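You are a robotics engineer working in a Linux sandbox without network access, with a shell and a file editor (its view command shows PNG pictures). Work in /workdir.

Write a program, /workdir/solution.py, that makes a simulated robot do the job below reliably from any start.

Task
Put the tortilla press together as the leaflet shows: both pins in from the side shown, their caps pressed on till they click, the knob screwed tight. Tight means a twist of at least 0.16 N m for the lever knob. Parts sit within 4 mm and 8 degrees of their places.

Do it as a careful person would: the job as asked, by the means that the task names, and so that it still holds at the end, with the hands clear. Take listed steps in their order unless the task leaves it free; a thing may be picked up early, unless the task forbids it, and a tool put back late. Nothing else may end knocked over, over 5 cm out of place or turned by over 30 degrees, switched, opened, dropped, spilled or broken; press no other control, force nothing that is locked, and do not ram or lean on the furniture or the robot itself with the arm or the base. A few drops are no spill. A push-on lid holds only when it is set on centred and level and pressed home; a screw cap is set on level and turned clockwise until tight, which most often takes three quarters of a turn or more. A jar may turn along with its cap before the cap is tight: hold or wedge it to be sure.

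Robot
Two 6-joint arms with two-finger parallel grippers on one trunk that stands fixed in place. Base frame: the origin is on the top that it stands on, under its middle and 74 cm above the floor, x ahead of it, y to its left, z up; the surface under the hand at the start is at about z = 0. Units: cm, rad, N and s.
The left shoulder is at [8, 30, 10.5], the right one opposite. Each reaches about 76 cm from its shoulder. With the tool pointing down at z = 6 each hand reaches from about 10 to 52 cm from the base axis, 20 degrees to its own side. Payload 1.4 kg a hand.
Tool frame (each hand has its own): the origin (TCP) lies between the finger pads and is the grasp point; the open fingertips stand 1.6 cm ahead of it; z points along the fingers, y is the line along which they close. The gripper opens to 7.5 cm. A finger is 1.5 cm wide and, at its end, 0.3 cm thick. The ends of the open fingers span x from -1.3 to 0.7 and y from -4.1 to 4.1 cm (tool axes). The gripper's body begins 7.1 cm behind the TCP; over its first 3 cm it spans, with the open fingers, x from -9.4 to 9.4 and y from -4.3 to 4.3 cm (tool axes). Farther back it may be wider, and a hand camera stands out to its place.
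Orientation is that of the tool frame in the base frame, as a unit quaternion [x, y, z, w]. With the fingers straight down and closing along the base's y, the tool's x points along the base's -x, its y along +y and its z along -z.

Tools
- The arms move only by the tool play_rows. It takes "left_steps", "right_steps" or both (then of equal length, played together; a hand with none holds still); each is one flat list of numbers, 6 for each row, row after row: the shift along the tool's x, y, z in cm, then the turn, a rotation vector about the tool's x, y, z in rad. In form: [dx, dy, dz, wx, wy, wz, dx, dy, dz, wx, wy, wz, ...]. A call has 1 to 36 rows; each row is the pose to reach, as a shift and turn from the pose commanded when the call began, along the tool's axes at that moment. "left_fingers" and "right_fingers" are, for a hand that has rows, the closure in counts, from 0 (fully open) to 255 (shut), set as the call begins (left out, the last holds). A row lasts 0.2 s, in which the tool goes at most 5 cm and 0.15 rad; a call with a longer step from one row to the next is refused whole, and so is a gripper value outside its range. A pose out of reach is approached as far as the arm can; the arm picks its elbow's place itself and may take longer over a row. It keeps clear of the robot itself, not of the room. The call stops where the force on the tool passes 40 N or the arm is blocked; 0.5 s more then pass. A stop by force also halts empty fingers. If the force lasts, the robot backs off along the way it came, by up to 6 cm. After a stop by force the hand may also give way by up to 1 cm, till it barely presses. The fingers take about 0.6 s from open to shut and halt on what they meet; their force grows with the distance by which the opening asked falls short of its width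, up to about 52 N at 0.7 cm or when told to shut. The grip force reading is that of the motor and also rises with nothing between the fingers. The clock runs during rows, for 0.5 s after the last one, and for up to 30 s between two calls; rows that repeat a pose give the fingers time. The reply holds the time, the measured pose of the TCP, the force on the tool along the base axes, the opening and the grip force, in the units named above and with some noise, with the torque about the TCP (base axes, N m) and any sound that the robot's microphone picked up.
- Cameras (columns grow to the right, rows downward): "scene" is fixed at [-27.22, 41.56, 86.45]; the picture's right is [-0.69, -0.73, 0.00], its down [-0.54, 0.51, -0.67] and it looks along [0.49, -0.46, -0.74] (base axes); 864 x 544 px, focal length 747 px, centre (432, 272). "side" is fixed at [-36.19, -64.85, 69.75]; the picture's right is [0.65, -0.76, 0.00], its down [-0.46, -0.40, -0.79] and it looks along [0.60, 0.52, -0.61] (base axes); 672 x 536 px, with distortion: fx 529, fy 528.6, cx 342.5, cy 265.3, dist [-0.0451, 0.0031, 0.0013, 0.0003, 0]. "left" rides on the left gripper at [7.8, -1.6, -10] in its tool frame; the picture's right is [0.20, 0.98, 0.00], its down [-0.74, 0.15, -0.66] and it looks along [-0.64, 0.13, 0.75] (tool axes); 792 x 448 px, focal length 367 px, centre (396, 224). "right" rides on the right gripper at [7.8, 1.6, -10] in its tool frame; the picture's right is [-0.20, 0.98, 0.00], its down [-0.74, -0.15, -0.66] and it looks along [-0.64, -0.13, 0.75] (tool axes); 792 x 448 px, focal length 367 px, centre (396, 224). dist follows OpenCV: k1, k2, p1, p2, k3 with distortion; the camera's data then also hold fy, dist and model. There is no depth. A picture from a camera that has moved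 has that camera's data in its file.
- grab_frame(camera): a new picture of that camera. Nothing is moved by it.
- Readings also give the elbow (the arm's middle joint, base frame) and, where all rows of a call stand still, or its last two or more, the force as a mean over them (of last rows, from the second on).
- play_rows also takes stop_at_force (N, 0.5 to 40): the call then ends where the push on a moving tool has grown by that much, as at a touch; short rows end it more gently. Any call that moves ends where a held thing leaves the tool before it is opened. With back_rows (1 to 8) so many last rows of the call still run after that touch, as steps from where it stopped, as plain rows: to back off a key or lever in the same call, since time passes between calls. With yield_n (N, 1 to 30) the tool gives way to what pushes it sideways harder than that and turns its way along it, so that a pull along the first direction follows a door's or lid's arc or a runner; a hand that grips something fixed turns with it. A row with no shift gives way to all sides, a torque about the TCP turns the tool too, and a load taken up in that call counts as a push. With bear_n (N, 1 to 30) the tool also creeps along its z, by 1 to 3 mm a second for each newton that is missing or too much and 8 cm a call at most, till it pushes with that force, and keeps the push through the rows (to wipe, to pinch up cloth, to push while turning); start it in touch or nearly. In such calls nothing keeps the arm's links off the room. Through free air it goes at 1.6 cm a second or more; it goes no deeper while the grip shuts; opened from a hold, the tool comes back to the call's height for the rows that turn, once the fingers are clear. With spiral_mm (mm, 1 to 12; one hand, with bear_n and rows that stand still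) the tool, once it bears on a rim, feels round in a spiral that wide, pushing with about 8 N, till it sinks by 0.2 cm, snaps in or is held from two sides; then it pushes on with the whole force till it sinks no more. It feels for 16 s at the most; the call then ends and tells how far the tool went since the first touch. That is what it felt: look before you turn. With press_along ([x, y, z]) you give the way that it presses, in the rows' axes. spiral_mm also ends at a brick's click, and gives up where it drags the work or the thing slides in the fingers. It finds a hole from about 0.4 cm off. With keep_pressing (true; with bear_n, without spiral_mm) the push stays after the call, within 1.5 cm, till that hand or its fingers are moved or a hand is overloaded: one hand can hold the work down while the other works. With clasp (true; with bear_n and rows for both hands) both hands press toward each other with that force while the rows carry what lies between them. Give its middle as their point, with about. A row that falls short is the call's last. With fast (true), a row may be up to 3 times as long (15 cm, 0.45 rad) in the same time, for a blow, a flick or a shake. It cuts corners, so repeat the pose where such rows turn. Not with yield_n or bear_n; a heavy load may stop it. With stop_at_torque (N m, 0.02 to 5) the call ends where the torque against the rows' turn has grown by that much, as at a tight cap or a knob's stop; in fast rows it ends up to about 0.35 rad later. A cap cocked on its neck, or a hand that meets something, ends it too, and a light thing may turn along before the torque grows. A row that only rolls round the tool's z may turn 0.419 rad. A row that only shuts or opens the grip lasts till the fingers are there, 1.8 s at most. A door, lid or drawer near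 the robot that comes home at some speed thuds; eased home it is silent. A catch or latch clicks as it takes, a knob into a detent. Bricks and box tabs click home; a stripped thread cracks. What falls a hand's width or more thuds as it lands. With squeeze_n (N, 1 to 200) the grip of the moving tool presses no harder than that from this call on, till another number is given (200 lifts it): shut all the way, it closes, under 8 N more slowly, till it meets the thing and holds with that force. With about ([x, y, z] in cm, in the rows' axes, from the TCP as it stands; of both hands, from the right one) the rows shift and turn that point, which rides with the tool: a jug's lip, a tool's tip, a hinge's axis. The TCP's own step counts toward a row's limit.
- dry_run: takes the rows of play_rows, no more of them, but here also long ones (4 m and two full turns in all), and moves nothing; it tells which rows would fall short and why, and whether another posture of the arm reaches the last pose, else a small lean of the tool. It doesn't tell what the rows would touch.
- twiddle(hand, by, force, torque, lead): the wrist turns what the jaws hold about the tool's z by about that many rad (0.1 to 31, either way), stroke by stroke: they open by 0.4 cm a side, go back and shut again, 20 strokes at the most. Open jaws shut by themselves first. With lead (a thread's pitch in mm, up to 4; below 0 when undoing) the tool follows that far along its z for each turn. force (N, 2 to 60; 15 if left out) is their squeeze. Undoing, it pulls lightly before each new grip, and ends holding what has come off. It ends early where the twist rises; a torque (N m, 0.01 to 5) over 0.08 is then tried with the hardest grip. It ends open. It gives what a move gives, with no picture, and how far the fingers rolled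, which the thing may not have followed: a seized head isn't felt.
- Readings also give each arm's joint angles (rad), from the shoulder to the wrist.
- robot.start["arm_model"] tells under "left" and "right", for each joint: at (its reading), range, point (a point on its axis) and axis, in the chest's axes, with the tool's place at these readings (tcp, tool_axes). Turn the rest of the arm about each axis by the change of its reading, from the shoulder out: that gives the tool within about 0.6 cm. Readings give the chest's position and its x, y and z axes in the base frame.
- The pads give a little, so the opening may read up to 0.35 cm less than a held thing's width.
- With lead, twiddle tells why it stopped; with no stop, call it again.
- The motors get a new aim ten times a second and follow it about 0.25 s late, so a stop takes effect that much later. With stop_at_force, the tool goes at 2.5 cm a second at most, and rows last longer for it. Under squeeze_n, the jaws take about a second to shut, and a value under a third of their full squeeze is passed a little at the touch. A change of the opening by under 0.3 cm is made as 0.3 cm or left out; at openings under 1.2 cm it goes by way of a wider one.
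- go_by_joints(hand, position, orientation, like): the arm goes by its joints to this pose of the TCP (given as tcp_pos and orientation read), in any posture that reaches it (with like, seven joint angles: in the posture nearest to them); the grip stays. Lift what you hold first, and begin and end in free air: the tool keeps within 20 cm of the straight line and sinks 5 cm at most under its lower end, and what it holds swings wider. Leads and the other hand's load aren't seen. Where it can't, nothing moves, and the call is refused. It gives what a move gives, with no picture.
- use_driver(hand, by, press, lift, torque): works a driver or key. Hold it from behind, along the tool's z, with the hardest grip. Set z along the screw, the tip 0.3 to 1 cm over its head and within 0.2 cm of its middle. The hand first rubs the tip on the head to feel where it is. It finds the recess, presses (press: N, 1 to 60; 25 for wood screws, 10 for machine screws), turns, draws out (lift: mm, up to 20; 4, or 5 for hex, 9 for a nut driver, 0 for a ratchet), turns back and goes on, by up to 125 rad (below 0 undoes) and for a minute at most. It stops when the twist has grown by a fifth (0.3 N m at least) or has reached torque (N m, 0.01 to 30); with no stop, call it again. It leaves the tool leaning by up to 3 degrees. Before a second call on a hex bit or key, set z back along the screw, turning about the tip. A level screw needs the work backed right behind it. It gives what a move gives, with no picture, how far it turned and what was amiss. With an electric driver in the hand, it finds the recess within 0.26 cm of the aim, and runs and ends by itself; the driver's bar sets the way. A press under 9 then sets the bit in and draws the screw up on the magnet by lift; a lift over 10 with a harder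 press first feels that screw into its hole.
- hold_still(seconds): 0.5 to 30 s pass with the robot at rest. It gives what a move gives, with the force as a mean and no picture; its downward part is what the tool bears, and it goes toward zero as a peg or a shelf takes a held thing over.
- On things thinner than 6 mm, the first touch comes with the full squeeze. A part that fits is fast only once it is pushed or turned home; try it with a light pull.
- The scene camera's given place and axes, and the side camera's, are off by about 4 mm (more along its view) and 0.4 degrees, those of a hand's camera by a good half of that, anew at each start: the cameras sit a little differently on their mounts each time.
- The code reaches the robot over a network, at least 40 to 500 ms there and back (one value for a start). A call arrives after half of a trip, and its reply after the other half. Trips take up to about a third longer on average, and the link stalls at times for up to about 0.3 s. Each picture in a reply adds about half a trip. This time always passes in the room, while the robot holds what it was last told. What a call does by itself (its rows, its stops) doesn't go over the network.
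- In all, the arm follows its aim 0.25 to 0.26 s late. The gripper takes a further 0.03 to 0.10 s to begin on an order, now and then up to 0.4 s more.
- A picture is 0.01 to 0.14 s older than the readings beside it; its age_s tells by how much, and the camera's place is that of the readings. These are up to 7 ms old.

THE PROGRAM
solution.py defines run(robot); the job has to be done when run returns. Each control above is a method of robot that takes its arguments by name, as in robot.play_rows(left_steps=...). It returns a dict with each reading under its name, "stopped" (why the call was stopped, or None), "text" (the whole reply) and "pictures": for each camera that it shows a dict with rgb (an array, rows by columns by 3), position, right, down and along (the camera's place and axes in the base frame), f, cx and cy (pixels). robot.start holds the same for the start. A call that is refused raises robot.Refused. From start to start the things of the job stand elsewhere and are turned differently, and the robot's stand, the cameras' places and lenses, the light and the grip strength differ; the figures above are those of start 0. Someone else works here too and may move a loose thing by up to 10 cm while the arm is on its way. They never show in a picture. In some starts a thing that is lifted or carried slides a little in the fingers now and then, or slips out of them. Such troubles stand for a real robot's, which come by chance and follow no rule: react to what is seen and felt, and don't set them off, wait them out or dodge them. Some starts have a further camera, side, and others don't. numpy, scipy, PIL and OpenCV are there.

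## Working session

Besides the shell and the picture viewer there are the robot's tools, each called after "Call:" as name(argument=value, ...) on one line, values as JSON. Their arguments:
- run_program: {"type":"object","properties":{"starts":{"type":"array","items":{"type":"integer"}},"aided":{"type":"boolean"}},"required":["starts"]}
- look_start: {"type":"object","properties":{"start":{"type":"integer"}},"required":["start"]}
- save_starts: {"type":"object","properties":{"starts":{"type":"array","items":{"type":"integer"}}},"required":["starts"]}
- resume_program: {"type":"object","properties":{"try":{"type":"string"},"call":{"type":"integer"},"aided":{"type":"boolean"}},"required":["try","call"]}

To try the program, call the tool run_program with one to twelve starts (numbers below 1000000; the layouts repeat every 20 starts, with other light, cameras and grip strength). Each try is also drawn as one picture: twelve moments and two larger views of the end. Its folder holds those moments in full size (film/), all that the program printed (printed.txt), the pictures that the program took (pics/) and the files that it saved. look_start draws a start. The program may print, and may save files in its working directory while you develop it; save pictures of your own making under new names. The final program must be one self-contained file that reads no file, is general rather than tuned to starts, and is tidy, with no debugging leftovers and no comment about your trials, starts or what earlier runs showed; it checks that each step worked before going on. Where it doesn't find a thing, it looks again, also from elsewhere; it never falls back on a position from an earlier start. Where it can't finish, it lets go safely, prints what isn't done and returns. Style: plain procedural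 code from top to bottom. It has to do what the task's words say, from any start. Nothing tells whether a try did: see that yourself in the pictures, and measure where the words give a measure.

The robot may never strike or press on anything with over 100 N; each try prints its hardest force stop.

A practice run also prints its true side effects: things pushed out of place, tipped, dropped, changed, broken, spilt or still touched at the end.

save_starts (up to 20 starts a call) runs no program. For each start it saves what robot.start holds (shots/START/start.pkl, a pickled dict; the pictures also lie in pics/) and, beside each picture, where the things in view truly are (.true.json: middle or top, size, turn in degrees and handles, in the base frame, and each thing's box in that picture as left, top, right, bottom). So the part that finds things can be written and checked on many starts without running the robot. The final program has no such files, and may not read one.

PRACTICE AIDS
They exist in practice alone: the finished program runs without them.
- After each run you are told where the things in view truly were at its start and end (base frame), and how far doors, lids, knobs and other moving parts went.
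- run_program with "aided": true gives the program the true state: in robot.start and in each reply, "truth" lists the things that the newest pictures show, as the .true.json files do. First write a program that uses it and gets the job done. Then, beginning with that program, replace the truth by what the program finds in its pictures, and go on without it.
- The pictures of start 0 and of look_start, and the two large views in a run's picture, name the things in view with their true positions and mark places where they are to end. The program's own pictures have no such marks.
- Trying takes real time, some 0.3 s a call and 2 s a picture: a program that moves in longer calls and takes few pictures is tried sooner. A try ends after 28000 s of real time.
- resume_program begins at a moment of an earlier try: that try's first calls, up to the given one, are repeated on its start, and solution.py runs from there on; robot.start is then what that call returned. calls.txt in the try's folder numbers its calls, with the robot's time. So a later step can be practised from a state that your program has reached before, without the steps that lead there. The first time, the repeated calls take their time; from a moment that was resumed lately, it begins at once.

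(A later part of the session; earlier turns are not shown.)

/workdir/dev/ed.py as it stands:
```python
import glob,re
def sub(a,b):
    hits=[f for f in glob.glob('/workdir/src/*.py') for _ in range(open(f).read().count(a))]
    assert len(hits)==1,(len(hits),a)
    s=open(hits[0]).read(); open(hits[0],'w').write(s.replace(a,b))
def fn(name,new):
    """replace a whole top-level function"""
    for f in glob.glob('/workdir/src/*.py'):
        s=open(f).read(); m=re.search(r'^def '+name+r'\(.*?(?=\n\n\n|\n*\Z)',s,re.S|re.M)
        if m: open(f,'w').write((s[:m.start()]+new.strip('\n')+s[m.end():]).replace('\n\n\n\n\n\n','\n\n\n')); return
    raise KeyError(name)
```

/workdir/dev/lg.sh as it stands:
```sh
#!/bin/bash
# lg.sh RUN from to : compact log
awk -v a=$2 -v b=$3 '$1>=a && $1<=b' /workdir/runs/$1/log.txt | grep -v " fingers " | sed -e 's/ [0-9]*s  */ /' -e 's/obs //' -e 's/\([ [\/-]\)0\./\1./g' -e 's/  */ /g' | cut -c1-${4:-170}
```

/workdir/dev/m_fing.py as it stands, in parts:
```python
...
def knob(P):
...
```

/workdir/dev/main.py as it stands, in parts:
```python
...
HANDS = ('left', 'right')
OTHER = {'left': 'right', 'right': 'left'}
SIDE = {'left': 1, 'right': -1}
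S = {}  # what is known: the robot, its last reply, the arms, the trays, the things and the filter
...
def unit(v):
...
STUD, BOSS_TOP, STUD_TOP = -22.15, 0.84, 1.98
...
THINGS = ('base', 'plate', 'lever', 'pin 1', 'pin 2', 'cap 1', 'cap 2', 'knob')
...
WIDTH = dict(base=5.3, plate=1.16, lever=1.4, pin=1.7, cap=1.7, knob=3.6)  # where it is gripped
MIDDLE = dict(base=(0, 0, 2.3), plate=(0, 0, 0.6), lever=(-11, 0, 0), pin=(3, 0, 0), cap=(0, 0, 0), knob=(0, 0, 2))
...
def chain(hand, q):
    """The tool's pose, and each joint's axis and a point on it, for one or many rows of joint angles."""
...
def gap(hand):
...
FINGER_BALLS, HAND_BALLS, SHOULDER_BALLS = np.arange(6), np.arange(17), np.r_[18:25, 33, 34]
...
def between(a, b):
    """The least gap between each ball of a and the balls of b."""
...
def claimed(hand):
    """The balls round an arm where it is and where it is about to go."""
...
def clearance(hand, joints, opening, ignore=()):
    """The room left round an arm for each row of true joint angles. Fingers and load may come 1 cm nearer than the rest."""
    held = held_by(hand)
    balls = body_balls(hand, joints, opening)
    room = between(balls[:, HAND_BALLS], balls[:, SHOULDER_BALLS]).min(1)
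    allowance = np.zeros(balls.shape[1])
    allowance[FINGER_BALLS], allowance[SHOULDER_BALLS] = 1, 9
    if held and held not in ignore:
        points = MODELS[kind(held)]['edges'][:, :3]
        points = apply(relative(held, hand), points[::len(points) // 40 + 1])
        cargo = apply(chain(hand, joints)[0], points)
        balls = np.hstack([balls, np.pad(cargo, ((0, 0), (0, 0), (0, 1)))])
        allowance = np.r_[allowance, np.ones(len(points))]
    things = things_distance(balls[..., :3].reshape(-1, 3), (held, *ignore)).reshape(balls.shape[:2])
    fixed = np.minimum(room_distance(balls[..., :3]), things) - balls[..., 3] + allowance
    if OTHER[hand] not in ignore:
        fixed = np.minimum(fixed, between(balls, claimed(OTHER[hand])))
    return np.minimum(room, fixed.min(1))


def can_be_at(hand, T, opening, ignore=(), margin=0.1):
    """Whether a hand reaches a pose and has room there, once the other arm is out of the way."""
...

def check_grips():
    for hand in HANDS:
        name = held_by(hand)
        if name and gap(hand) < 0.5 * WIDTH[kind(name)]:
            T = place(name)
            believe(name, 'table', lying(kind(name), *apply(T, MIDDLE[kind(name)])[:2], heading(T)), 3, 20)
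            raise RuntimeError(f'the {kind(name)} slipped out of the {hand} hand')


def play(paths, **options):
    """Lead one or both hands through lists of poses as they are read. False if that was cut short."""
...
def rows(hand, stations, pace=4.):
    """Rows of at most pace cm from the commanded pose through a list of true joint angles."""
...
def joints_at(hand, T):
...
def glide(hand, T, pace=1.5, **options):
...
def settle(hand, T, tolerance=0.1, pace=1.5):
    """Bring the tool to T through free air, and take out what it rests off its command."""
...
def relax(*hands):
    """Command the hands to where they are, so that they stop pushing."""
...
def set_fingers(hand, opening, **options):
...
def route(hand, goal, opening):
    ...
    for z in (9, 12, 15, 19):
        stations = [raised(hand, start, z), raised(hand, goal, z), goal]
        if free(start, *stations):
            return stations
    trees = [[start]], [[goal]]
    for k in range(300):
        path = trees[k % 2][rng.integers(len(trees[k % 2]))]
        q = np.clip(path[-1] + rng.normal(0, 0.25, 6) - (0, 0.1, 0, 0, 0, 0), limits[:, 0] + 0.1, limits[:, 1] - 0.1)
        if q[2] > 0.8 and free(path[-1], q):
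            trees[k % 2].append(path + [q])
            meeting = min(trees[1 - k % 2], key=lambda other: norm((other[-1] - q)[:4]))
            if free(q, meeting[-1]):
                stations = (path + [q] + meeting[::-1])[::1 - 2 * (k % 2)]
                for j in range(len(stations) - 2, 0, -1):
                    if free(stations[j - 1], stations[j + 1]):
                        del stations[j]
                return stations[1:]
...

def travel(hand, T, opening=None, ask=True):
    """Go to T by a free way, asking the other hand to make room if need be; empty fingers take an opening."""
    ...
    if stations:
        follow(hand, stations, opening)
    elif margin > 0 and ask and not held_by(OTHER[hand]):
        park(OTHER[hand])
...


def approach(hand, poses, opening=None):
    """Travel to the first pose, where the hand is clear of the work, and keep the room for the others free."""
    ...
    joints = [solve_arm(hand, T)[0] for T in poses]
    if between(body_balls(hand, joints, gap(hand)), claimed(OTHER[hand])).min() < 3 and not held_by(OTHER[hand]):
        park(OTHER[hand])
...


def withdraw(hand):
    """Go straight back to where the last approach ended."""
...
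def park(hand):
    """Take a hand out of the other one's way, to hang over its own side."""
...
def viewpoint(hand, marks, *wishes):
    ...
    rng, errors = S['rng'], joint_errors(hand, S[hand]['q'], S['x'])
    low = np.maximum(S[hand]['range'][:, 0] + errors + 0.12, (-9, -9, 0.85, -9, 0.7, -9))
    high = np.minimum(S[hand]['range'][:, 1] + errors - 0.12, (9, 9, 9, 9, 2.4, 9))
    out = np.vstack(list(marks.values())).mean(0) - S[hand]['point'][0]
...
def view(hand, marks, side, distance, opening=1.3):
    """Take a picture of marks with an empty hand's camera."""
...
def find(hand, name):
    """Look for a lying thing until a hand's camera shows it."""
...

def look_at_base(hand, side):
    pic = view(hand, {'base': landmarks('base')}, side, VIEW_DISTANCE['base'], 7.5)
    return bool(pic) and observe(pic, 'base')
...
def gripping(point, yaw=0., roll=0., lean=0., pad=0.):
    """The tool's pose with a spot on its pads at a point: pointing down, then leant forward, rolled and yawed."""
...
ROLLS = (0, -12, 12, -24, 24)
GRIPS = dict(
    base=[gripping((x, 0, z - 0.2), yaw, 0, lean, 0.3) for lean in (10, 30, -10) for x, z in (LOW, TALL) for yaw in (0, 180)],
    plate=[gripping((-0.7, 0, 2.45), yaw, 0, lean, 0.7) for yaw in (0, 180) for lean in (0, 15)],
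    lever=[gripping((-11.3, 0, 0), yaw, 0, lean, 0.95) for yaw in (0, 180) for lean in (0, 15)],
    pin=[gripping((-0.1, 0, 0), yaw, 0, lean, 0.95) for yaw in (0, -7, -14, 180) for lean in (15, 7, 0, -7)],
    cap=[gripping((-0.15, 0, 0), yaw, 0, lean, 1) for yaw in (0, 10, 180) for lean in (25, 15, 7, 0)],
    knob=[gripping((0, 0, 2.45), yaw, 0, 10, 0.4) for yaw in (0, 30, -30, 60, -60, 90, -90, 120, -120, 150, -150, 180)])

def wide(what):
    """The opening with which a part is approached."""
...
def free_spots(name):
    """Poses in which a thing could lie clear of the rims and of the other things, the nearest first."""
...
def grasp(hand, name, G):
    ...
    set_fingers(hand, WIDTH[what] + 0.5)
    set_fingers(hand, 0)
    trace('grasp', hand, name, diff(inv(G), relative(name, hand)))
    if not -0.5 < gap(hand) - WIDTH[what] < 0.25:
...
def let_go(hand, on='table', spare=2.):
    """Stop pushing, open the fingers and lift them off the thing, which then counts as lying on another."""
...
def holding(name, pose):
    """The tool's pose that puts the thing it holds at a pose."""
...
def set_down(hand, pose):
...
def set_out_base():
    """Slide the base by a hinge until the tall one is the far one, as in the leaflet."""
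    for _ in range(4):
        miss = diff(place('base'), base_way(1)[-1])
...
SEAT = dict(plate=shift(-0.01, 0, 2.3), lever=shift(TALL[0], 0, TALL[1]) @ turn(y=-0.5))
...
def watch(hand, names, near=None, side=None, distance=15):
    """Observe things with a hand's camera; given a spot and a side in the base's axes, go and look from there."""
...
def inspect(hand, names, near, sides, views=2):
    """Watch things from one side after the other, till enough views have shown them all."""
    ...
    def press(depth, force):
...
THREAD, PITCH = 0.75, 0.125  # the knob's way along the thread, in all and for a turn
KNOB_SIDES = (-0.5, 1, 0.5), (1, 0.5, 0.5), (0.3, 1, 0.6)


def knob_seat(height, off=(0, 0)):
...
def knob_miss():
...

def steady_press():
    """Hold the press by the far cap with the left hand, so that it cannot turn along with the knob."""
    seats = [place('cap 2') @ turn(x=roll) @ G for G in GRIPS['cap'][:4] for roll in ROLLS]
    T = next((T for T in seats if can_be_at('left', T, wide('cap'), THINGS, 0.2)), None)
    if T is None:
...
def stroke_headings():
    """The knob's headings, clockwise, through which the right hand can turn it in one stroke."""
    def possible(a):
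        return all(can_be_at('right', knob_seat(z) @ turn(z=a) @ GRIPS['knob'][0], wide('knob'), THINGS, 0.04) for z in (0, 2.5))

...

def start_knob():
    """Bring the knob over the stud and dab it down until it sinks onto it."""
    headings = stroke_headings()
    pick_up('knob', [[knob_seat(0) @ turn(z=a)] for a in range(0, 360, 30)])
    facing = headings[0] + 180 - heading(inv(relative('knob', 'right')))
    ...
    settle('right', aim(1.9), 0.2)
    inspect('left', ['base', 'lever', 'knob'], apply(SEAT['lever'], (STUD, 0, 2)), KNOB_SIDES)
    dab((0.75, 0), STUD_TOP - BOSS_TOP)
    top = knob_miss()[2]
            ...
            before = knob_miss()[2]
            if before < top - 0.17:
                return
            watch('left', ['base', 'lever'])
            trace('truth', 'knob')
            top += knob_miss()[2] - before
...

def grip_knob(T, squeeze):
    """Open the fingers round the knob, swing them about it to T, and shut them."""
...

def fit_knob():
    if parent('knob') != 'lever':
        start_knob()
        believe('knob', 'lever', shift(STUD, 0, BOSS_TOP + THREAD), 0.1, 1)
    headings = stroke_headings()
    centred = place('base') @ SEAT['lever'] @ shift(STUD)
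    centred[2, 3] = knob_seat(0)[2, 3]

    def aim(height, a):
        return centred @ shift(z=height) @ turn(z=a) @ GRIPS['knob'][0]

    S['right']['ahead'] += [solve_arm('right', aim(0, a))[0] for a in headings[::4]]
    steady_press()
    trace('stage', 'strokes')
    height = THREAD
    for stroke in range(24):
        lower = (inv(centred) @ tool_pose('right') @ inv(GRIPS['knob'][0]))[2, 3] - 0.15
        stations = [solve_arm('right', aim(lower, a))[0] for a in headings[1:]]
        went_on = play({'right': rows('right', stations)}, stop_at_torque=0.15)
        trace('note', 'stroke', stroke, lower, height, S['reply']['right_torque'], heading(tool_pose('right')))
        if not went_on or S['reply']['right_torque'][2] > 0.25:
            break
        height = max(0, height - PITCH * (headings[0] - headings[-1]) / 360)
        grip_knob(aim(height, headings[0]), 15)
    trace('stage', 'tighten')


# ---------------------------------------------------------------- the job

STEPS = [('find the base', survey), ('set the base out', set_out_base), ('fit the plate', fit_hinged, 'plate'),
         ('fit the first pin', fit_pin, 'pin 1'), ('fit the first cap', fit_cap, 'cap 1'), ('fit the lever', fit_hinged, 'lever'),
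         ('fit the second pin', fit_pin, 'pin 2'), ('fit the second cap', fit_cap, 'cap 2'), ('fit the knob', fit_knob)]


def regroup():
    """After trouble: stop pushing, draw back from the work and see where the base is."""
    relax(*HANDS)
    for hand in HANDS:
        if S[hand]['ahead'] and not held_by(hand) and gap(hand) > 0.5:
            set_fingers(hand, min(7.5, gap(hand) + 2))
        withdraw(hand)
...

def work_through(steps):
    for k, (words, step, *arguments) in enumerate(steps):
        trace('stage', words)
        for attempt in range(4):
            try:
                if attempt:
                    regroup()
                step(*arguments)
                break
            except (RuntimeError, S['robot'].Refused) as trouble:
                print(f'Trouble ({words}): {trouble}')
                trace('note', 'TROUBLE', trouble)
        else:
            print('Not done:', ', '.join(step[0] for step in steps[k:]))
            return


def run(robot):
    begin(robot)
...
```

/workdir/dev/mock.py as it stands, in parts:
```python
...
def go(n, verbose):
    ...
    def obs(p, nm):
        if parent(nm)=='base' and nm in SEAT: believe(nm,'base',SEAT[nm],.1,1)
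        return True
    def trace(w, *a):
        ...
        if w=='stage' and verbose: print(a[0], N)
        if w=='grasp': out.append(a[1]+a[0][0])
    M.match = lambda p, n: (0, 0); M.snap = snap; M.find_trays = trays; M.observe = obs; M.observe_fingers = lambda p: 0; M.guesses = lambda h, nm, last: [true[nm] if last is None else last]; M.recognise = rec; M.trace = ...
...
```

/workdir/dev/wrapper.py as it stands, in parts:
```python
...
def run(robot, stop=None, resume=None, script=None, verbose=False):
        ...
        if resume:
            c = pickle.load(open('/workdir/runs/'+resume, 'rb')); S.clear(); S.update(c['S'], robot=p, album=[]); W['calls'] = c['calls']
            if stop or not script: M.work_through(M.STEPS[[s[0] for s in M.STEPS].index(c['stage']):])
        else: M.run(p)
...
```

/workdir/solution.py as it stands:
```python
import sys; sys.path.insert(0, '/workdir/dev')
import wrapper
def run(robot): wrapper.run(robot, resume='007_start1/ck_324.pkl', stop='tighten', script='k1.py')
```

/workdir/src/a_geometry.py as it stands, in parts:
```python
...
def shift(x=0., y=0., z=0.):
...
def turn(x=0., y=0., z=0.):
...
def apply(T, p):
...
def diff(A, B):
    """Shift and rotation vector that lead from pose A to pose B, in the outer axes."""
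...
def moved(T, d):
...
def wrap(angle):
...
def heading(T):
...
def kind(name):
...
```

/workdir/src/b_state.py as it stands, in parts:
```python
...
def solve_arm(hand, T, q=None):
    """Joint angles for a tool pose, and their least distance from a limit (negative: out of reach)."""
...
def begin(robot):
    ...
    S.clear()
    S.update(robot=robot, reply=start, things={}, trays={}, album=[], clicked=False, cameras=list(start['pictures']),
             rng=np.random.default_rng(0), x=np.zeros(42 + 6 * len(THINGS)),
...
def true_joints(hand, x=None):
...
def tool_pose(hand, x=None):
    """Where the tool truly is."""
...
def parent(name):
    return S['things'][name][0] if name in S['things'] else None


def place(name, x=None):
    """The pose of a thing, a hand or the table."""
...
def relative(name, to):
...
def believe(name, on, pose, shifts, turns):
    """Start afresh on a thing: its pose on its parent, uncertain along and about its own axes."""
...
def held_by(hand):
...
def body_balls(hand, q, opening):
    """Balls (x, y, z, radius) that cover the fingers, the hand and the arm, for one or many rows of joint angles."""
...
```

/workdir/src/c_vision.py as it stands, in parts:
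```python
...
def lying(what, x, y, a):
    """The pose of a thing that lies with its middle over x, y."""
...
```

```bash
cd /workdir; dev/lg.sh 011_start1 335 999 220 | grep -v ' base '
```

```text
335 grasp right knob [.07 .00 .09] [-1.36 .33 -8.65] gap 3.39 60.20
337 p3 r knob .63/.63 sur 1 d .12 1.6 r 13 err[.79 -.09 .11]
340 p4 r knob .58/.58 sur 1 d .05 .2 r 13 err[.97 .40 -.01]
340 p4 r lever .61/.62 sur 4 d .19 .6 r 17 err[1.02 .14 -.08] yaw -.6
343 p5 l lever .65/.66 sur 3 d .07 .2 r 26 err[1.00 .07 -.06] yaw -.8
343 p5 l knob .69/.72 sur 0 d .03 .1 r 24 err[.95 .03 -.01]
345 p6 l lever .63/.65 sur 5 d .06 .4 r 20 err[1.02 .11 -.04] yaw -.9
345 p6 l knob .60/.59 sur 1 d .22 .5 r 23 err[.97 .24 .02]
350 dab [.75 .00] [.84 .02 1.09] [.7, .6, 1.7]
355 dab [.00 .00] [-.01 -.04 .77] [-2.5, -3.0, -1.5]
360 STAGE strokes wall 118 cpu 10
361 stroke 0 .70 .75 [-.01, -.02, .11] -176.39
366 stroke 1 .54 .70 [.06, .11, .11] -176.39
371 stroke 2 .50 .65 [.04, .0, .1] -176.40
376 stroke 3 .37 .60 [.07, .05, .08] -176.65
381 stroke 4 .38 .55 [.07, -.09, .12] -176.52
386 stroke 5 .30 .50 [.06, .03, .11] -176.39
391 stroke 6 .21 .45 [.01, .0, .07] -176.41
396 stroke 7 .28 .40 [.07, .07, .13] -176.19
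401 stroke 8 .13 .35 [.04, .06, .11] -176.30
406 stroke 9 .16 .30 [-.1, -.04, .07] -176.44
411 stroke 10 .11 .26 [-.07, .0, .09] -176.55
416 stroke 11 .05 .21 [.06, .04, .1] -176.65
421 stroke 12 .00 .16 [-.03, .11, .08] -176.44
426 stroke 13 -.04 .11 [.04, .06, .11] -176.41
431 stroke 14 -.07 .06 [-.01, .03, .1] -176.30
436 play ['right'] {'stop_at_torque': .15} ['stopped in row 7 (right hand): the torque grew by the amount asked; the commanded pose is now the measured one']
437 stroke 15 -.21 .01 [.03, .01, -.05] -76.76
438 STAGE tighten wall 514 cpu 11
439 start tool [.20 .57 -.06] yaw -76.7 lag .00 tq -.02 F [-1.10 -.10 -.50] 12.00 ([25.6, 4.7, 7.1], -89.0) ([14.7, 4.5, 9.4], 78.0)
441 relaxed tool [.26 .57 -.08] yaw -76.7 lag .16 tq -.03 F [-2.00 -2.00 .40] 12.10 ([25.6, 4.7, 7.1], -89.0) ([14.7, 4.6, 9.4], 78.0)
445 hard tool [.26 .22 -.17] yaw -76.6 lag -.41 tq .00 F [.70 1.50 .40] 60.00 ([25.6, 4.7, 7.1], -89.0) ([14.7, 4.5, 9.4], 78.0)
446 t1 tool [.13 .14 -.18] yaw -77.1 lag -.95 tq .04 F [-1.80 -3.00 -1.10] 59.90
447 t2 tool [.05 .29 -.17] yaw -77.7 lag -1.86 tq .28 F [-1.70 -6.60 -.20] 59.60
448 t3 tool [.13 .27 -.15] yaw -79.0 lag -2.05 tq .21 F [-.90 -1.10 -.10] 59.90
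450 t4 tool [.30 .45 -.17] yaw -80.0 lag -2.48 tq .26 F [-1.00 -.90 .50] 59.20 ([25.6, 4.8, 7.1], -90.0) ([14.7, 4.8, 9.4], 75.0)
451 t5 tool [.09 .30 -.15] yaw -81.6 lag -2.43 tq .26 F [-.10 -1.50 -.20] 60.20
452 t6 tool [.09 .32 -.14] yaw -83.1 lag -2.46 tq .22 F [-1.40 4.40 .40] 60.10
453 t7 tool [.06 .37 -.16] yaw -84.5 lag -2.57 tq .31 F [-.80 -.80 .10] 59.80
455 t8 tool [.23 .51 -.16] yaw -85.7 lag -2.84 tq .32 F [-.30 -1.50 -.40] 60.00 ([25.6, 4.9, 7.1], -90.0) ([14.7, 4.9, 9.4], 69.0)
456 t9 tool [.02 .39 -.16] yaw -87.2 lag -2.89 tq .33 F [-.20 .50 .50] 59.80
457 t10 tool [.01 .39 -.16] yaw -88.6 lag -3.00 tq .32 F [-1.00 -.20 .40] 60.20
458 t11 tool [-.01 .36 -.16] yaw -89.9 lag -3.20 tq .35 F [-1.50 -.60 .60] 60.00
460 t12 tool [.18 .53 -.17] yaw -91.4 lag -3.06 tq .36 F [-1.30 -.40 -.40] 60.20 ([25.6, 4.9, 7.1], -90.0) ([14.7, 4.9, 9.4], 64.0)
461 t13 tool [-.04 .40 -.16] yaw -92.6 lag -3.43 tq .44 F [-1.60 -1.00 -.20] 60.40
462 t14 tool [-.04 .51 -.14] yaw -93.0 lag -4.60 tq .59 F [-.60 6.50 .40] 59.50
463 t15 tool [-.03 .60 -.15] yaw -93.3 lag -5.77 tq .90 F [-.30 6.10 2.10] 59.90
465 t16 tool [.16 .81 -.17] yaw -93.6 lag -6.85 tq 1.00 F [-.40 -.80 -.10] 60.20 ([25.5, 5.0, 7.1], -91.0) ([14.7, 5.2, 9.4], 62.0)
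466 t17 tool [-.07 .63 -.19] yaw -95.3 lag -6.74 tq .95 F [-.80 -1.10 .40] 59.80
467 t18 tool [-.08 .58 -.17] yaw -97.4 lag -6.20 tq .82 F [-.40 .10 .20] 59.90
468 t19 tool [-.11 .55 -.19] yaw -98.4 lag -6.63 tq .91 F [-.80 -6.00 .40] 60.20
470 t20 tool [.05 .68 -.18] yaw -99.2 lag -7.25 tq 1.15 F [-1.20 -4.10 .00] 60.40 ([25.6, 5.0, 7.1], -91.0) ([14.7, 5.2, 9.4], 62.0)
471 t21 tool [-.17 .54 -.14] yaw -100.8 lag -7.27 tq .99 F [-2.30 1.90 1.10] 60.20
472 t22 tool [-.25 .42 -.14] yaw -104.0 lag -5.58 tq .74 F [.00 6.50 3.20] 60.20
473 t23 tool [-.26 .42 -.17] yaw -104.4 lag -6.67 tq .78 F [-.70 .80 .30] 59.70
475 t24 tool [-.08 .52 -.18] yaw -105.8 lag -6.70 tq .85 F [-1.10 1.00 2.30] 60.10 ([25.6, 5.0, 7.1], -91.0) ([14.7, 5.2, 9.4], 62.0)
476 t25 tool [-.36 .40 -.16] yaw -107.4 lag -6.74 tq .92 F [-.10 3.60 2.20] 59.50
477 t26 tool [-.39 .41 -.18] yaw -108.3 lag -7.25 tq .97 F [-1.30 -.50 1.00] 60.10
478 t27 tool [-.40 .39 -.18] yaw -109.7 lag -7.44 tq .98 F [-1.80 -.50 -.50] 60.00
480 t28 tool [-.39 .37 -.16] yaw -114.2 lag -5.30 tq .49 F [-1.60 -.10 .70] 59.70 ([25.6, 5.0, 7.1], -91.0) ([14.7, 5.2, 9.4], 62.0)
481 t29 tool [-.67 .19 -.17] yaw -116.7 lag -3.41 tq .42 F [-3.30 -1.80 .50] 59.90
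483 relaxed tool [-.58 .17 -.14] yaw -116.2 lag -.52 tq .05 F [-1.00 -1.50 .70] 60.00 ([25.6, 5.0, 7.1], -91.0) ([14.7, 5.1, 9.4], 62.0)
485 open tool [-.55 .30 -.26] yaw -116.2 lag -.51 tq .02 F [-.10 1.20 .60] .00 ([25.6, 4.9, 7.1], -90.0) ([14.7, 4.9, 9.4], 63.0)
```

```bash
cd /workdir/dev; export OMP_NUM_THREADS=1; python3 - <<'E'
from ed import *
sub("things={}, trays={},","things={}, lost={}, trays={},")
fn('check_grips','''
def lose(name, words):
    """Forget a thing that has fallen, but for the spot where the search for it will begin."""
    T = place(name)
    S['lost'][name] = lying(kind(name), *apply(T, MIDDLE[kind(name)])[:2], heading(T))
    del S['things'][name]
    raise RuntimeError(f'the {kind(name)} {words}')


def check_grips():
    for hand in HANDS:
        name = held_by(hand)
        if name and gap(hand) < 0.5 * WIDTH[kind(name)]:
            lose(name, f'slipped out of the {hand} hand')
''')
sub("if name in S['things'] else None\n    for guess","if name in S['things'] else S['lost'].get(name)\n    for guess")
sub("    set_fingers(hand, 0)\n    trace('grasp'","    set_fingers(hand, 0, squeeze_n=200)\n    trace('grasp'")
sub("""as in the leaflet.\"\"\"
    for _ in range(4):""","""as in the leaflet.\"\"\"
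    for _ in range(4):""")
sub("""def look_at_base(hand, side):
    pic = view(""","""def look_at_base(hand, side):
    pic = 'base' in S['things'] and view(""")
sub("""    inspect('left', ['base', 'lever', 'knob'], apply(SEAT['lever'], (STUD, 0, 2)), KNOB_SIDES)
""","""    look_at_knob()
""")
sub("""            if before < top - 0.17:
                return
""","""            if before < top - 0.17:
                believe('knob', 'lever', shift(STUD, 0, BOSS_TOP + THREAD), 0.05, 1)
                return
""")
sub("KNOB_SIDES = (-0.5, 1, 0.5), (1, 0.5, 0.5), (0.3, 1, 0.6)\n","TWIST = 0.3                  # N m beyond what free turning takes; 0.16 are asked for, and the reading is rough\n")
sub("def steady_press():",'''def knob_grip(height, a):
    """The right tool's pose on the knob, at a heading."""
    return knob_seat(height) @ turn(z=a) @ GRIPS['knob'][0]


def look_at_knob():
    inspect('left', ['base', 'lever', 'knob'], apply(SEAT['lever'], (STUD, 0, 2)), [(-0.5, 1, 0.5), (1, 0.5, 0.5), (0.3, 1, 0.6)])


def steady_press():''')
sub("can_be_at('right', knob_seat(z) @ turn(z=a) @ GRIPS['knob'][0], wide","can_be_at('right', knob_grip(z, a), wide")
sub("""def start_knob():
    \"\"\"Bring the knob over the stud and dab it down until it sinks onto it.\"\"\"
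    headings = stroke_headings()
""","""def start_knob(headings):
    \"\"\"Feel the stud's top with the knob's rim, then dab the knob down until it sinks below that.\"\"\"
""")
fn('grip_knob','''
def shut_on_knob(squeeze):
    set_fingers('right', 0, squeeze_n=squeeze)
    if gap('right') < 1:
        lose('knob', 'came off its stud')


def take_knob(a):
    """Come down on the knob where it sits on its stud, and grip it lightly."""
    T = knob_grip(max(0, knob_miss()[2]), a)
    approach('right', [knob_grip(3.3, a), T], wide('knob'))
    if not settle('right', T, 0.2):
        raise RuntimeError('the fingers met something at the knob')
    shut_on_knob(15)


def shift_grip(headings, squeeze):
    """Open the fingers, swing them back round the knob to the first heading, and shut them."""
    set_fingers('right', WIDTH['knob'] + 1.8)
    now = headings[0] - (heading(inv(tool_pose('right')) @ knob_grip(0, headings[0])) * -1 + 20) % 360 + 20
    stations = [solve_arm('right', knob_grip(knob_miss()[2], a))[0] for a in np.linspace(now, headings[0], 11)[1:]]
    play({'right': rows('right', stations + stations[-1:])})
    shut_on_knob(squeeze)


def screw_knob(headings):
    """Turn the knob stroke by stroke in a light grip; where it resists, twist it on slowly in a hard one until it is tight."""
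    free = [0.1]
    for _ in range(int(1.6 * 360 * THREAD / PITCH / (headings[0] - headings[-1]))):
        bearing = (inv(knob_seat(0)) @ tool_pose('right') @ inv(GRIPS['knob'][0]))[2, 3] - 0.15
        went_on = play({'right': rows('right', [solve_arm('right', knob_grip(bearing, a))[0] for a in headings[1:]])}, stop_at_torque=0.15)
        height = max(0, knob_miss()[2] - PITCH * (headings[0] - headings[-1]) / 360)
        believe('knob', 'lever', shift(STUD, 0, BOSS_TOP + height), (0.05, 0.05, 0.3), 1)
        trace('note', 'stroke', bearing, height, S['reply']['right_torque'][2])
        if went_on and S['reply']['right_torque'][2] < np.median(free) + 0.1:
            free.append(S['reply']['right_torque'][2])
        else:
            shift_grip(headings, 200)
            for a in headings[0] - np.arange(2, 40, 2):
                play({'right': rows('right', [joints_at('right', knob_grip(height, a))])})
                trace('note', 'twist', a, S['reply']['right_torque'][2])
                if S['reply']['right_torque'][2] > np.median(free) + TWIST:
                    return
        shift_grip(headings, 15)
    raise RuntimeError('the knob did not get tight')


def centre_lever():
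    """Take the lever to lie in the middle of its sideways play, and lead it there by the gripped knob."""
    T = relative('lever', 'base')
    believe('lever', 'base', shift(T[0, 3], 0, T[2, 3]) @ turn(y=-np.degrees(T[2, 0])), (0.05, 0.2, 0.05), (0.3, 0.3, 1))
    miss = diff(tool_pose('right') @ inv(GRIPS['knob'][0]), knob_seat(0))[:3] * (1, 1, 0)
    settle('right', moved(tool_pose('right'), np.r_[miss, 0, 0, miss @ place('base')[:3, 1] / STUD]), 0.15)
''')
fn('fit_knob','''
def fit_knob():
    headings = stroke_headings()
    if parent('knob') == 'lever':
        look_at_knob()
        take_knob(headings[0])
    else:
        start_knob(headings)
    S['right']['ahead'] = [solve_arm('right', knob_grip(z, a))[0] for z, a in zip((3.3, 0, 0, 0, 0, 0), headings[::4] + headings[-1:])]
    steady_press()
    T = relative('lever', 'base')
    believe('lever', 'base', shift(T[0, 3], 0, T[2, 3]) @ turn(y=-np.degrees(T[2, 0])), (0.05, 0.2, 0.05), (0.3, 0.3, 1))
    screw_knob(headings)
    relax('right')
    centre_lever()
    set_fingers('left', wide('cap'))
    withdraw('left')
    leave_knob()
    if knob_miss()[2] > 0.35:
        raise RuntimeError('the knob is not down on the lever')


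def leave_knob():
    relax('right')
    set_fingers('right', wide('knob'))
    S['right']['ahead'] = []
    glide('right', shift(z=3) @ tool_pose('right'))
    look_at_knob()
    trace('note', 'knob', knob_miss(), relative('knob', 'base')[:3, 3])


def straighten_lever():
    """See that the lever lies along the middle of the press."""
    for _ in range(3):
        if abs(relative('knob', 'base')[1, 3]) < 0.22:
            return
        take_knob(stroke_headings()[0])
        centre_lever()
        leave_knob()
    raise RuntimeError('the lever lies askew')
''')
sub("""    now = headings[0] - (heading(inv(tool_pose('right')) @ knob_grip(0, headings[0])) * -1 + 20) % 360 + 20
""","""    now = headings[0] - 70 + wrap(heading(tool_pose('right')) - heading(knob_grip(0, headings[0] - 70)))
""")
sub("""    steady_press()
    T = relative('lever', 'base')
    believe('lever', 'base', shift(T[0, 3], 0, T[2, 3]) @ turn(y=-np.degrees(T[2, 0])), (0.05, 0.2, 0.05), (0.3, 0.3, 1))
""","""    steady_press()
    expect_lever_straight()
""")
sub("""def centre_lever():
    \"\"\"Take the lever to lie in the middle of its sideways play, and lead it there by the gripped knob.\"\"\"
    T = relative('lever', 'base')
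    believe('lever', 'base', shift(T[0, 3], 0, T[2, 3]) @ turn(y=-np.degrees(T[2, 0])), (0.05, 0.2, 0.05), (0.3, 0.3, 1))
""","""def expect_lever_straight():
    T = relative('lever', 'base')
    believe('lever', 'base', shift(T[0, 3], 0, T[2, 3]) @ turn(y=-np.degrees(T[2, 0])), (0.05, 0.2, 0.05), (0.3, 0.3, 1))


def centre_lever():
    \"\"\"Lead the lever by the gripped knob to the middle of its sideways play.\"\"\"
    expect_lever_straight()
""")
sub("('fit the knob', fit_knob)]","('fit the knob', fit_knob),\n         ('straighten the lever', straighten_lever)]")
fn('regroup','''
def draw_back():
    """Stop pushing, let go of the press and draw back from it."""
    relax(*HANDS)
    for hand in HANDS:
        if held_by(hand) == 'base':
            let_go(hand)
        if S[hand]['ahead'] and not held_by(hand) and gap(hand) > 0.5:
            set_fingers(hand, min(7.5, gap(hand) + 2))
        withdraw(hand)


def regroup():
    """After trouble: draw back and see where the base is."""
    draw_back()
    if 'plate' in (*S['things'], *S['lost']):
        hand = 'right' if held_by('left') else 'left'
        if not held_by(OTHER[hand]):
            park(OTHER[hand])
        if not look_at_base(hand, (0, 0.6 * SIDE[hand], 1)):
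            find(hand, 'base')


def lay_down(hand):
    """Put what a hand still holds on a free spot."""
    name = held_by(hand)
    for T in free_spots(name) if name else ():
        if all(can_be_at(hand, holding(name, shift(z=z) @ T), gap(hand) + 2, [name]) for z in (0, 4)):
            return set_down(hand, T)


def attempt(words, step, *arguments):
    try:
        step(*arguments)
    except (RuntimeError, S['robot'].Refused) as trouble:
        print(f'Trouble ({words}): {trouble}')
        trace('note', 'TROUBLE', trouble)
        return False
    return True
''')
fn('work_through','''
def work_through(steps):
    """Do the steps in their order, each in up to four attempts, and end with the hands empty and clear."""
    for k, step in enumerate(steps):
        trace('stage', step[0])
        for _ in range(4):
            if attempt(*step):
                break
            attempt('draw back', regroup)
        else:
            print('Not done:', ', '.join(words for words, *_ in steps[k:]))
            break
    else:
        print('The press is put together.')
    for hand in HANDS:
        attempt('let go', lay_down, hand)
        attempt('take the hands clear', park, hand)
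''')
E
sed -i "s/S.update(c\['S'\], robot=p, album=\[\])/S.update(c['S'], robot=p, album=[]); S.setdefault('lost', {})/" wrapper.py
sed -i "s/        if parent(nm)=='base' and nm in SEAT/        if parent(nm)=='lever': believe(nm,'lever',shift(STUD,0,BOSS_TOP),.1,1)\n&/" mock.py
cd ..; python3 build.py dev; cd dev; (python3 mock.py 0 1 2 3 4 5 6 7 8 9 2>&1 > ../tmp/m1) & python3 mock.py 10 11 12 13 14 15 16 17 18 19 > ../tmp/m2 2>&1; wait; cat ../tmp/m1 ../tmp/m2 | sed -e 's/\[[lr] m[^]]*\]//g' | cut -c1-170
```

```text
The press is put together.
0 {'pics': 82, 'rows': 2271, 'calls': 246, 'strokes': 3} cpu 34 base [27.5 -6.3] baser platel pin 1r cap 1l   leverr pin 2r cap 2l   knobr
The press is put together.
1 {'pics': 82, 'rows': 2215, 'calls': 244, 'strokes': 3} cpu 33 base [27.5  5. ] basel platel pin 1r cap 1l   leverr pin 2r cap 2l   knobr
Trouble (fit the knob): the knob cannot be gripped where it lies
Trouble (fit the knob): the knob cannot be gripped where it lies
Trouble (fit the knob): the knob cannot be gripped where it lies
Trouble (fit the knob): the knob cannot be gripped where it lies
Not done: fit the knob, straighten the lever
2 {'pics': 78, 'rows': 1816, 'calls': 204} cpu 39 base [27.5  0. ] basel platel pin 1r cap 1l   leverr pin 2r cap 2l  
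The press is put together.
3 {'pics': 82, 'rows': 2143, 'calls': 239, 'strokes': 3} cpu 32 base [27.5  0. ] basel platel pin 1r cap 1l   leverr pin 2r cap 2l   knobr
The press is put together.
4 {'pics': 82, 'rows': 2260, 'calls': 249, 'strokes': 3} cpu 33 base [27.5 -5.1] baser platel pin 1r cap 1l   leverr pin 2r cap 2l   knobr
The press is put together.
5 {'pics': 82, 'rows': 2174, 'calls': 242, 'strokes': 3} cpu 37 base [27.5  0. ] basel platel pin 1r cap 1l   leverr pin 2r cap 2l   knobr
The press is put together.
6 {'pics': 82, 'rows': 2143, 'calls': 242, 'strokes': 3} cpu 36 base [27.5  4.5] basel platel pin 1r cap 1l   leverr pin 2r cap 2l   knobr
The press is put together.
7 {'pics': 82, 'rows': 2105, 'calls': 238, 'strokes': 3} cpu 34 base [27.5  0. ] basel platel pin 1r cap 1l   leverr pin 2r cap 2l   knobr
Trouble (fit the knob): the knob cannot be gripped where it lies
Trouble (fit the knob): the knob cannot be gripped where it lies
Trouble (fit the knob): the knob cannot be gripped where it lies
Trouble (fit the knob): the knob cannot be gripped where it lies
Not done: fit the knob, straighten the lever
8 {'pics': 78, 'rows': 1882, 'calls': 210} cpu 39 base [27.5 -1. ] baser platel pin 1r cap 1l   leverr pin 2r cap 2l  
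The press is put together.
9 {'pics': 85, 'rows': 2278, 'calls': 258, 'strokes': 3} cpu 32 base [27.5 -0.6] baser platel platel pin 1r cap 1l   leverr pin 2r cap 2l   knobr
The press is put together.
10 {'pics': 82, 'rows': 2177, 'calls': 246, 'strokes': 3} cpu 32 base [27.5  4.4] basel platel pin 1r cap 1l   leverr pin 2r cap 2l   knobr
The press is put together.
11 {'pics': 85, 'rows': 2250, 'calls': 255, 'strokes': 3} cpu 34 base [27.5 -5.7] basel platel platel pin 1r cap 1l   leverr pin 2r cap 2l   knobr
The press is put together.
12 {'pics': 85, 'rows': 2326, 'calls': 259, 'strokes': 3} cpu 34 base [27.5  4.2] basel platel platel pin 1r cap 1l   leverr pin 2r cap 2l   knobr
The press is put together.
13 {'pics': 82, 'rows': 2216, 'calls': 246, 'strokes': 3} cpu 32 base [27.5 -5.2] baser platel pin 1r cap 1l   leverr pin 2r cap 2l   knobr
The press is put together.
14 {'pics': 85, 'rows': 2337, 'calls': 260, 'strokes': 3} cpu 35 base [27.5  0. ] baser basel platel pin 1r cap 1l   leverr pin 2r cap 2l   knobr
The press is put together.
15 {'pics': 85, 'rows': 2141, 'calls': 251, 'strokes': 3} cpu 38 base [27.5  4.4] basel basel platel pin 1r cap 1l   leverr pin 2r cap 2l   knobr
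Trouble (fit the knob): the left hand found no free way
Trouble (draw back): the base was not found
Trouble (fit the knob): the knob and the base were not seen together
Trouble (draw back): the base was not found
Trouble (fit the knob): the knob and the base were not seen together
Trouble (draw back): the base was not found
Trouble (fit the knob): the knob and the base were not seen together
Trouble (draw back): the base was not found
Not done: fit the knob, straighten the lever
Trouble (take the hands clear): the left hand found no free way
16 {'pics': 83, 'rows': 2139, 'calls': 238} cpu 215 base [27.5 -0. ] baser platel platel pin 1r cap 1l   leverr pin 2r cap 2l   knobr
The press is put together.
17 {'pics': 82, 'rows': 2118, 'calls': 239, 'strokes': 3} cpu 32 base [27.5  0. ] basel platel pin 1r cap 1l   leverr pin 2r cap 2l   knobr
The press is put together.
18 {'pics': 85, 'rows': 2266, 'calls': 257, 'strokes': 3} cpu 33 base [27.5  0. ] basel platel platel pin 1r cap 1l   leverr pin 2r cap 2l   knobr
The press is put together.
19 {'pics': 82, 'rows': 2084, 'calls': 236, 'strokes': 3} cpu 32 base [27.5  0. ] basel platel pin 1r cap 1l   leverr pin 2r cap 2l   knobr
```

```bash
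cd /workdir/dev; export OMP_NUM_THREADS=1; python3 - <<'E'
from ed import *
sub("knob=[gripping((0, 0, 2.45), yaw, 0, 10, 0.4) for yaw in (0, 30, -30, 60, -60, 90, -90, 120, -120, 150, -150, 180)])",
    "knob=[gripping((0, 0, 2.45), yaw, 0, lean, 0.4) for lean in (10, 0, -10) for yaw in sorted(range(-150, 181, 30), key=abs)])")
fn('steady_press','''
def steady_press(headings):
    """Hold the press by the far cap with the left hand, well clear of the right hand's strokes."""
    swing = body_balls('right', [solve_arm('right', knob_grip(0, a))[0] for a in headings], wide('knob')).reshape(-1, 4)
    poses = [place('cap 2') @ turn(x=roll) @ G for G in GRIPS['cap'][:4] for roll in ROLLS]
    poses = [T for T in poses if all(can_be_at('left', shift(z=z) @ T, wide('cap'), THINGS) for z in (0, 4))]
    room = [min(5, between(body_balls('left', solve_arm('left', T)[0], wide('cap')), swing).min()) for T in poses]
    trace('note', 'steady', max(room, default=0))
    if max(room, default=0) < 1:
        raise RuntimeError('the press cannot be held')
    T = poses[np.argmax(room)]
    approach('left', [shift(z=4) @ T, T], wide('cap'))
    watch('left', ['base'])
    settle('left', place('base') @ inv(before) @ T, 0.2)
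    set_fingers('left', WIDTH['cap'] + 0.5)
    set_fingers('left', WIDTH['cap'] - 0.35)
''')
sub("    T = poses[np.argmax(room)]\n","    T, before = poses[np.argmax(room)], place('base')\n")
sub("""    S['right']['ahead'] = [solve_arm('right', knob_grip(z, a))[0] for z, a in zip((3.3, 0, 0, 0, 0, 0), headings[::4] + headings[-1:])]
    steady_press()
""","""    steady_press(headings)
""")
sub("""        bearing = (inv(knob_seat(0)) @ tool_pose('right') @ inv(GRIPS['knob'][0]))[2, 3] - 0.15
        went_on = play({'right': rows('right', [solve_arm('right', knob_grip(bearing, a))[0] for a in headings[1:]])}, stop_at_torque=0.15)
""","""        bearing = (inv(knob_seat(0)) @ tool_pose('right') @ inv(G))[2, 3] - 0.15
        stroke = [solve_arm('right', knob_seat(bearing) @ turn(z=a + 180 - heading(G)) @ G) for a in headings[1:]]
        stations = [q for q, _ in itertools.takewhile(lambda posture: posture[1] > 0, stroke)] or [true_joints('right')]
        went_on, G = play({'right': rows('right', stations)}, stop_at_torque=0.15), GRIPS['knob'][0]
""")
sub("def screw_knob(headings):","def screw_knob(headings, G):")
sub("    screw_knob(headings)\n","    screw_knob(headings, G)\n")
sub("""                believe('knob', 'lever', shift(STUD, 0, BOSS_TOP + THREAD), 0.05, 1)
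""","")
sub("""    steady_press(headings)
    expect""","""    steady_press(headings)
    G = inv(relative('knob', 'right'))
    believe('knob', 'lever', shift(STUD, 0, BOSS_TOP + np.clip(knob_miss()[2], 0, THREAD)), 0.05, 1)
    expect""")
sub("""    if between(body_balls(hand, joints, gap(hand)), claimed(OTHER[hand])).min() < 3 and not held_by(OTHER[hand]):""",
"""    if between(body_balls(hand, joints, gap(hand)), claimed(OTHER[hand])).min() < 3 and idle(OTHER[hand]):""")
sub("ask and not held_by(OTHER[hand]):","ask and idle(OTHER[hand]):")
sub("def travel(hand","""def idle(hand):
    return not held_by(hand) and not S[hand]['ahead']


def travel(hand""")
E
cd ..; python3 build.py dev; cd dev; sed -i "s/        if w=='grasp': out/        if w=='note' and a[0]=='steady': out.append('steady %.1f'%a[1])\n&/" mock.py; (python3 mock.py 2 8 0 2>&1 > ../tmp/m1) & python3 mock.py 16 1 13 > ../tmp/m2 2>&1; wait; cat ../tmp/m1 ../tmp/m2 | sed -e 's/\[[lr] m[^]]*\]//g' | cut -c1-170
```

```text
The press is put together.
2 {'pics': 83, 'rows': 2175, 'calls': 240, 'strokes': 3} cpu 34 base [27.5  0. ] basel platel pin 1r cap 1l   leverr pin 2r cap 2l   knobr steady 5.0
The press is put together.
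8 {'pics': 83, 'rows': 2214, 'calls': 246, 'strokes': 3} cpu 35 base [27.5 -1. ] baser platel pin 1r cap 1l   leverr pin 2r cap 2l   knobr steady 5.0
The press is put together.
0 {'pics': 83, 'rows': 2264, 'calls': 246, 'strokes': 3} cpu 38 base [27.5 -6.3] baser platel pin 1r cap 1l   leverr pin 2r cap 2l   knobr steady 5.0
Trouble (fit the knob): the left hand found no free way
Trouble (draw back): the base was not found
Trouble (fit the knob): the knob and the base were not seen together
Trouble (draw back): the base was not found
Trouble (fit the knob): the knob and the base were not seen together
Trouble (draw back): the base was not found
Trouble (fit the knob): the knob and the base were not seen together
Trouble (draw back): the base was not found
Not done: fit the knob, straighten the lever
Trouble (take the hands clear): the left hand found no free way
16 {'pics': 86, 'rows': 2176, 'calls': 252} cpu 255 base [27.5 -0. ] baser platel platel pin 1r cap 1l   leverr pin 2r cap 2l   knobr steady 5.0
The press is put together.
1 {'pics': 83, 'rows': 2211, 'calls': 244, 'strokes': 3} cpu 37 base [27.5  5. ] basel platel pin 1r cap 1l   leverr pin 2r cap 2l   knobr steady 3.4
The press is put together.
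13 {'pics': 83, 'rows': 2224, 'calls': 246, 'strokes': 3} cpu 36 base [27.5 -5.2] baser platel pin 1r cap 1l   leverr pin 2r cap 2l   knobr steady 5.0
```

```bash
cd /workdir/dev; export OMP_NUM_THREADS=1; cat > t_x.py <<'E'
import mock, main as M, pickle, sys
from main import *
real=M.route
def route(h,g,o):
    r=real(h,g,o)
    if r is None and 'knob' in S['things'] and parent('knob')=='right':
        q=true_joints(h); np.set_printoptions(precision=2)
        print('start',q,tool_pose(h)[:3,3],tool_pose(h)[:3,2],'goal',g,o,gap(h),clearance(h,[q,g],o), clearance(h,np.linspace(q,g,12),o), clearance(h,np.linspace(q,g,12),o,['right']))
        pickle.dump(({k:v for k,v in S.items() if k not in('robot','album')},h,g,o),open('../tmp/trap.pkl','wb')); sys.exit()
    return r
M.route=route
mock.go(16,False)
E
python3 t_x.py
```

```text
start [-1.46 -1.62  2.66  2.79  1.48  2.17] [ 9.02 10.12  6.98] [ 0.03 -0.64 -0.77] goal [ 0.51 -0.27  2.26  0.64  0.71 -1.62] 1.3 1.2941176470588238 [-4.66  3.27] [-4.66 -4.83 -5.51 -4.98 -3.67 -1.86 -0.48 -3.   -2.03  2.67  5.38  3.27] [-4.66 -4.83 -5.51 -4.98 -3.67 -1.86 -0.48 -3.   -2.03  2.67  8.52  3.9 ]
```

```bash
cd /workdir/dev; export OMP_NUM_THREADS=1; cat > t_x.py <<'E'
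import mock, main as M, pickle, sys
from main import *
real=M.follow
def follow(h,st,o=None):
    q0=true_joints(h); real(h,st,o); np.set_printoptions(precision=2)
    if np.abs(true_joints(h)-st[-1]).max()>.05:
        print('FLIP',q0,st,true_joints(h))
        for a,b in zip([q0]+st,st):
            P=chain(h,np.linspace(a,b,8))[2]; print(((P[:,4]-P[:,0])[:,:2]*unit((P[:,1]-P[:,0])[:,:2])).sum(1), ((P[:,5]-P[:,0])[:,:2]*unit((P[:,1]-P[:,0])[:,:2])).sum(1))
            print([round(np.linalg.det(np.hstack([np.cross(ax,F[:3,3]-pt),ax]))) for F,ax,pt in [chain(h,q) for q in np.linspace(a,b,8)]])
        sys.exit()
M.follow=follow
mock.go(16,False)
E
python3 t_x.py
```

```text
FLIP [-0.04 -0.19  1.84  1.22  1.56 -0.04] [array([ 0.58, -0.83,  1.83,  1.22,  1.22, -0.28]), array([ 2.56, -1.16,  2.29,  0.89,  1.76, -0.51]), array([ 1.68, -0.91,  2.72,  0.65,  1.67, -0.97])] [-1.46 -1.62  2.66  2.79  1.48  2.17]
[27.78 25.5  23.01 20.33 17.48 14.49 11.38  8.18] [24.88 23.03 20.99 18.76 16.38 13.85 11.2   8.45]
[15954, 14487, 12877, 11148, 9330, 7450, 5540, 3630]
[8.18 7.72 7.29 6.89 6.54 6.22 5.94 5.7 ] [8.45 8.21 7.98 7.77 7.58 7.41 7.25 7.12]
[3630, 3472, 3293, 3100, 2901, 2701, 2506, 2319]
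[ 5.7   7.54  9.19 10.62 11.84 12.82 13.57 14.08] [ 7.12  8.66  9.99 11.11 12.   12.66 13.09 13.27]
[2319, 3161, 3823, 4302, 4601, 4725, 4687, 4502]
```

```bash
cd /workdir/dev; export OMP_NUM_THREADS=1; python3 - <<'E'
from ed import *
sub("""    room = between(balls[:, HAND_BALLS], balls[:, SHOULDER_BALLS]).min(1)
""","""    wrist, shoulder = [balls[:, k, :2] - balls[:, -1, :2] for k in (17, -2)]
    room = np.minimum(between(balls[:, HAND_BALLS], balls[:, SHOULDER_BALLS]).min(1), (wrist * unit(shoulder)).sum(1) - 8)
""")
sub("(-9, -9, 0.85, -9, 0.7, -9))","(-1, -9, 0.85, -9, 0.7, -9))")
sub("(9, 9, 9, 9, 2.4, 9))","(1.45, 9, 9, 9, 2.4, 9))")
sub("if q[2] > 0.8 and free(","if -1.2 < q[0] < 1.6 and q[2] > 0.8 and 0.6 < q[4] < 2.5 and free(")
E
cd ..; python3 build.py dev; cd dev; (python3 mock.py 2 8 11 2>&1 > ../tmp/m1) & python3 mock.py 16 4 13 > ../tmp/m2 2>&1; wait; cat ../tmp/m1 ../tmp/m2 | sed -e 's/\[[lr] m[^]]*\]//g' | cut -c1-170; cat ../solution.py
```

```text
The press is put together.
2 {'pics': 83, 'rows': 2149, 'calls': 239, 'strokes': 3} cpu 34 base [27.5  0. ] basel platel pin 1r cap 1l   leverr pin 2r cap 2l   knobr steady 5.0
The press is put together.
8 {'pics': 83, 'rows': 2181, 'calls': 245, 'strokes': 3} cpu 34 base [27.5 -1. ] baser platel pin 1r cap 1l   leverr pin 2r cap 2l   knobr steady 5.0
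The press is put together.
11 {'pics': 86, 'rows': 2285, 'calls': 256, 'strokes': 3} cpu 34 base [27.5 -5.7] basel platel platel pin 1r cap 1l   leverr pin 2r cap 2l   knobr steady 5.0
The press is put together.
16 {'pics': 86, 'rows': 2257, 'calls': 256, 'strokes': 3} cpu 34 base [27.5 -0. ] baser platel platel pin 1r cap 1l   leverr pin 2r cap 2l   knobr steady 5.0
The press is put together.
4 {'pics': 83, 'rows': 2163, 'calls': 242, 'strokes': 3} cpu 33 base [27.5 -5.1] baser platel pin 1r cap 1l   leverr pin 2r cap 2l   knobr steady 5.0
The press is put together.
13 {'pics': 83, 'rows': 2125, 'calls': 241, 'strokes': 3} cpu 34 base [27.5 -5.2] baser platel pin 1r cap 1l   leverr pin 2r cap 2l   knobr steady 5.0
import sys; sys.path.insert(0, '/workdir/dev')
import wrapper
def run(robot): wrapper.run(robot, )
```

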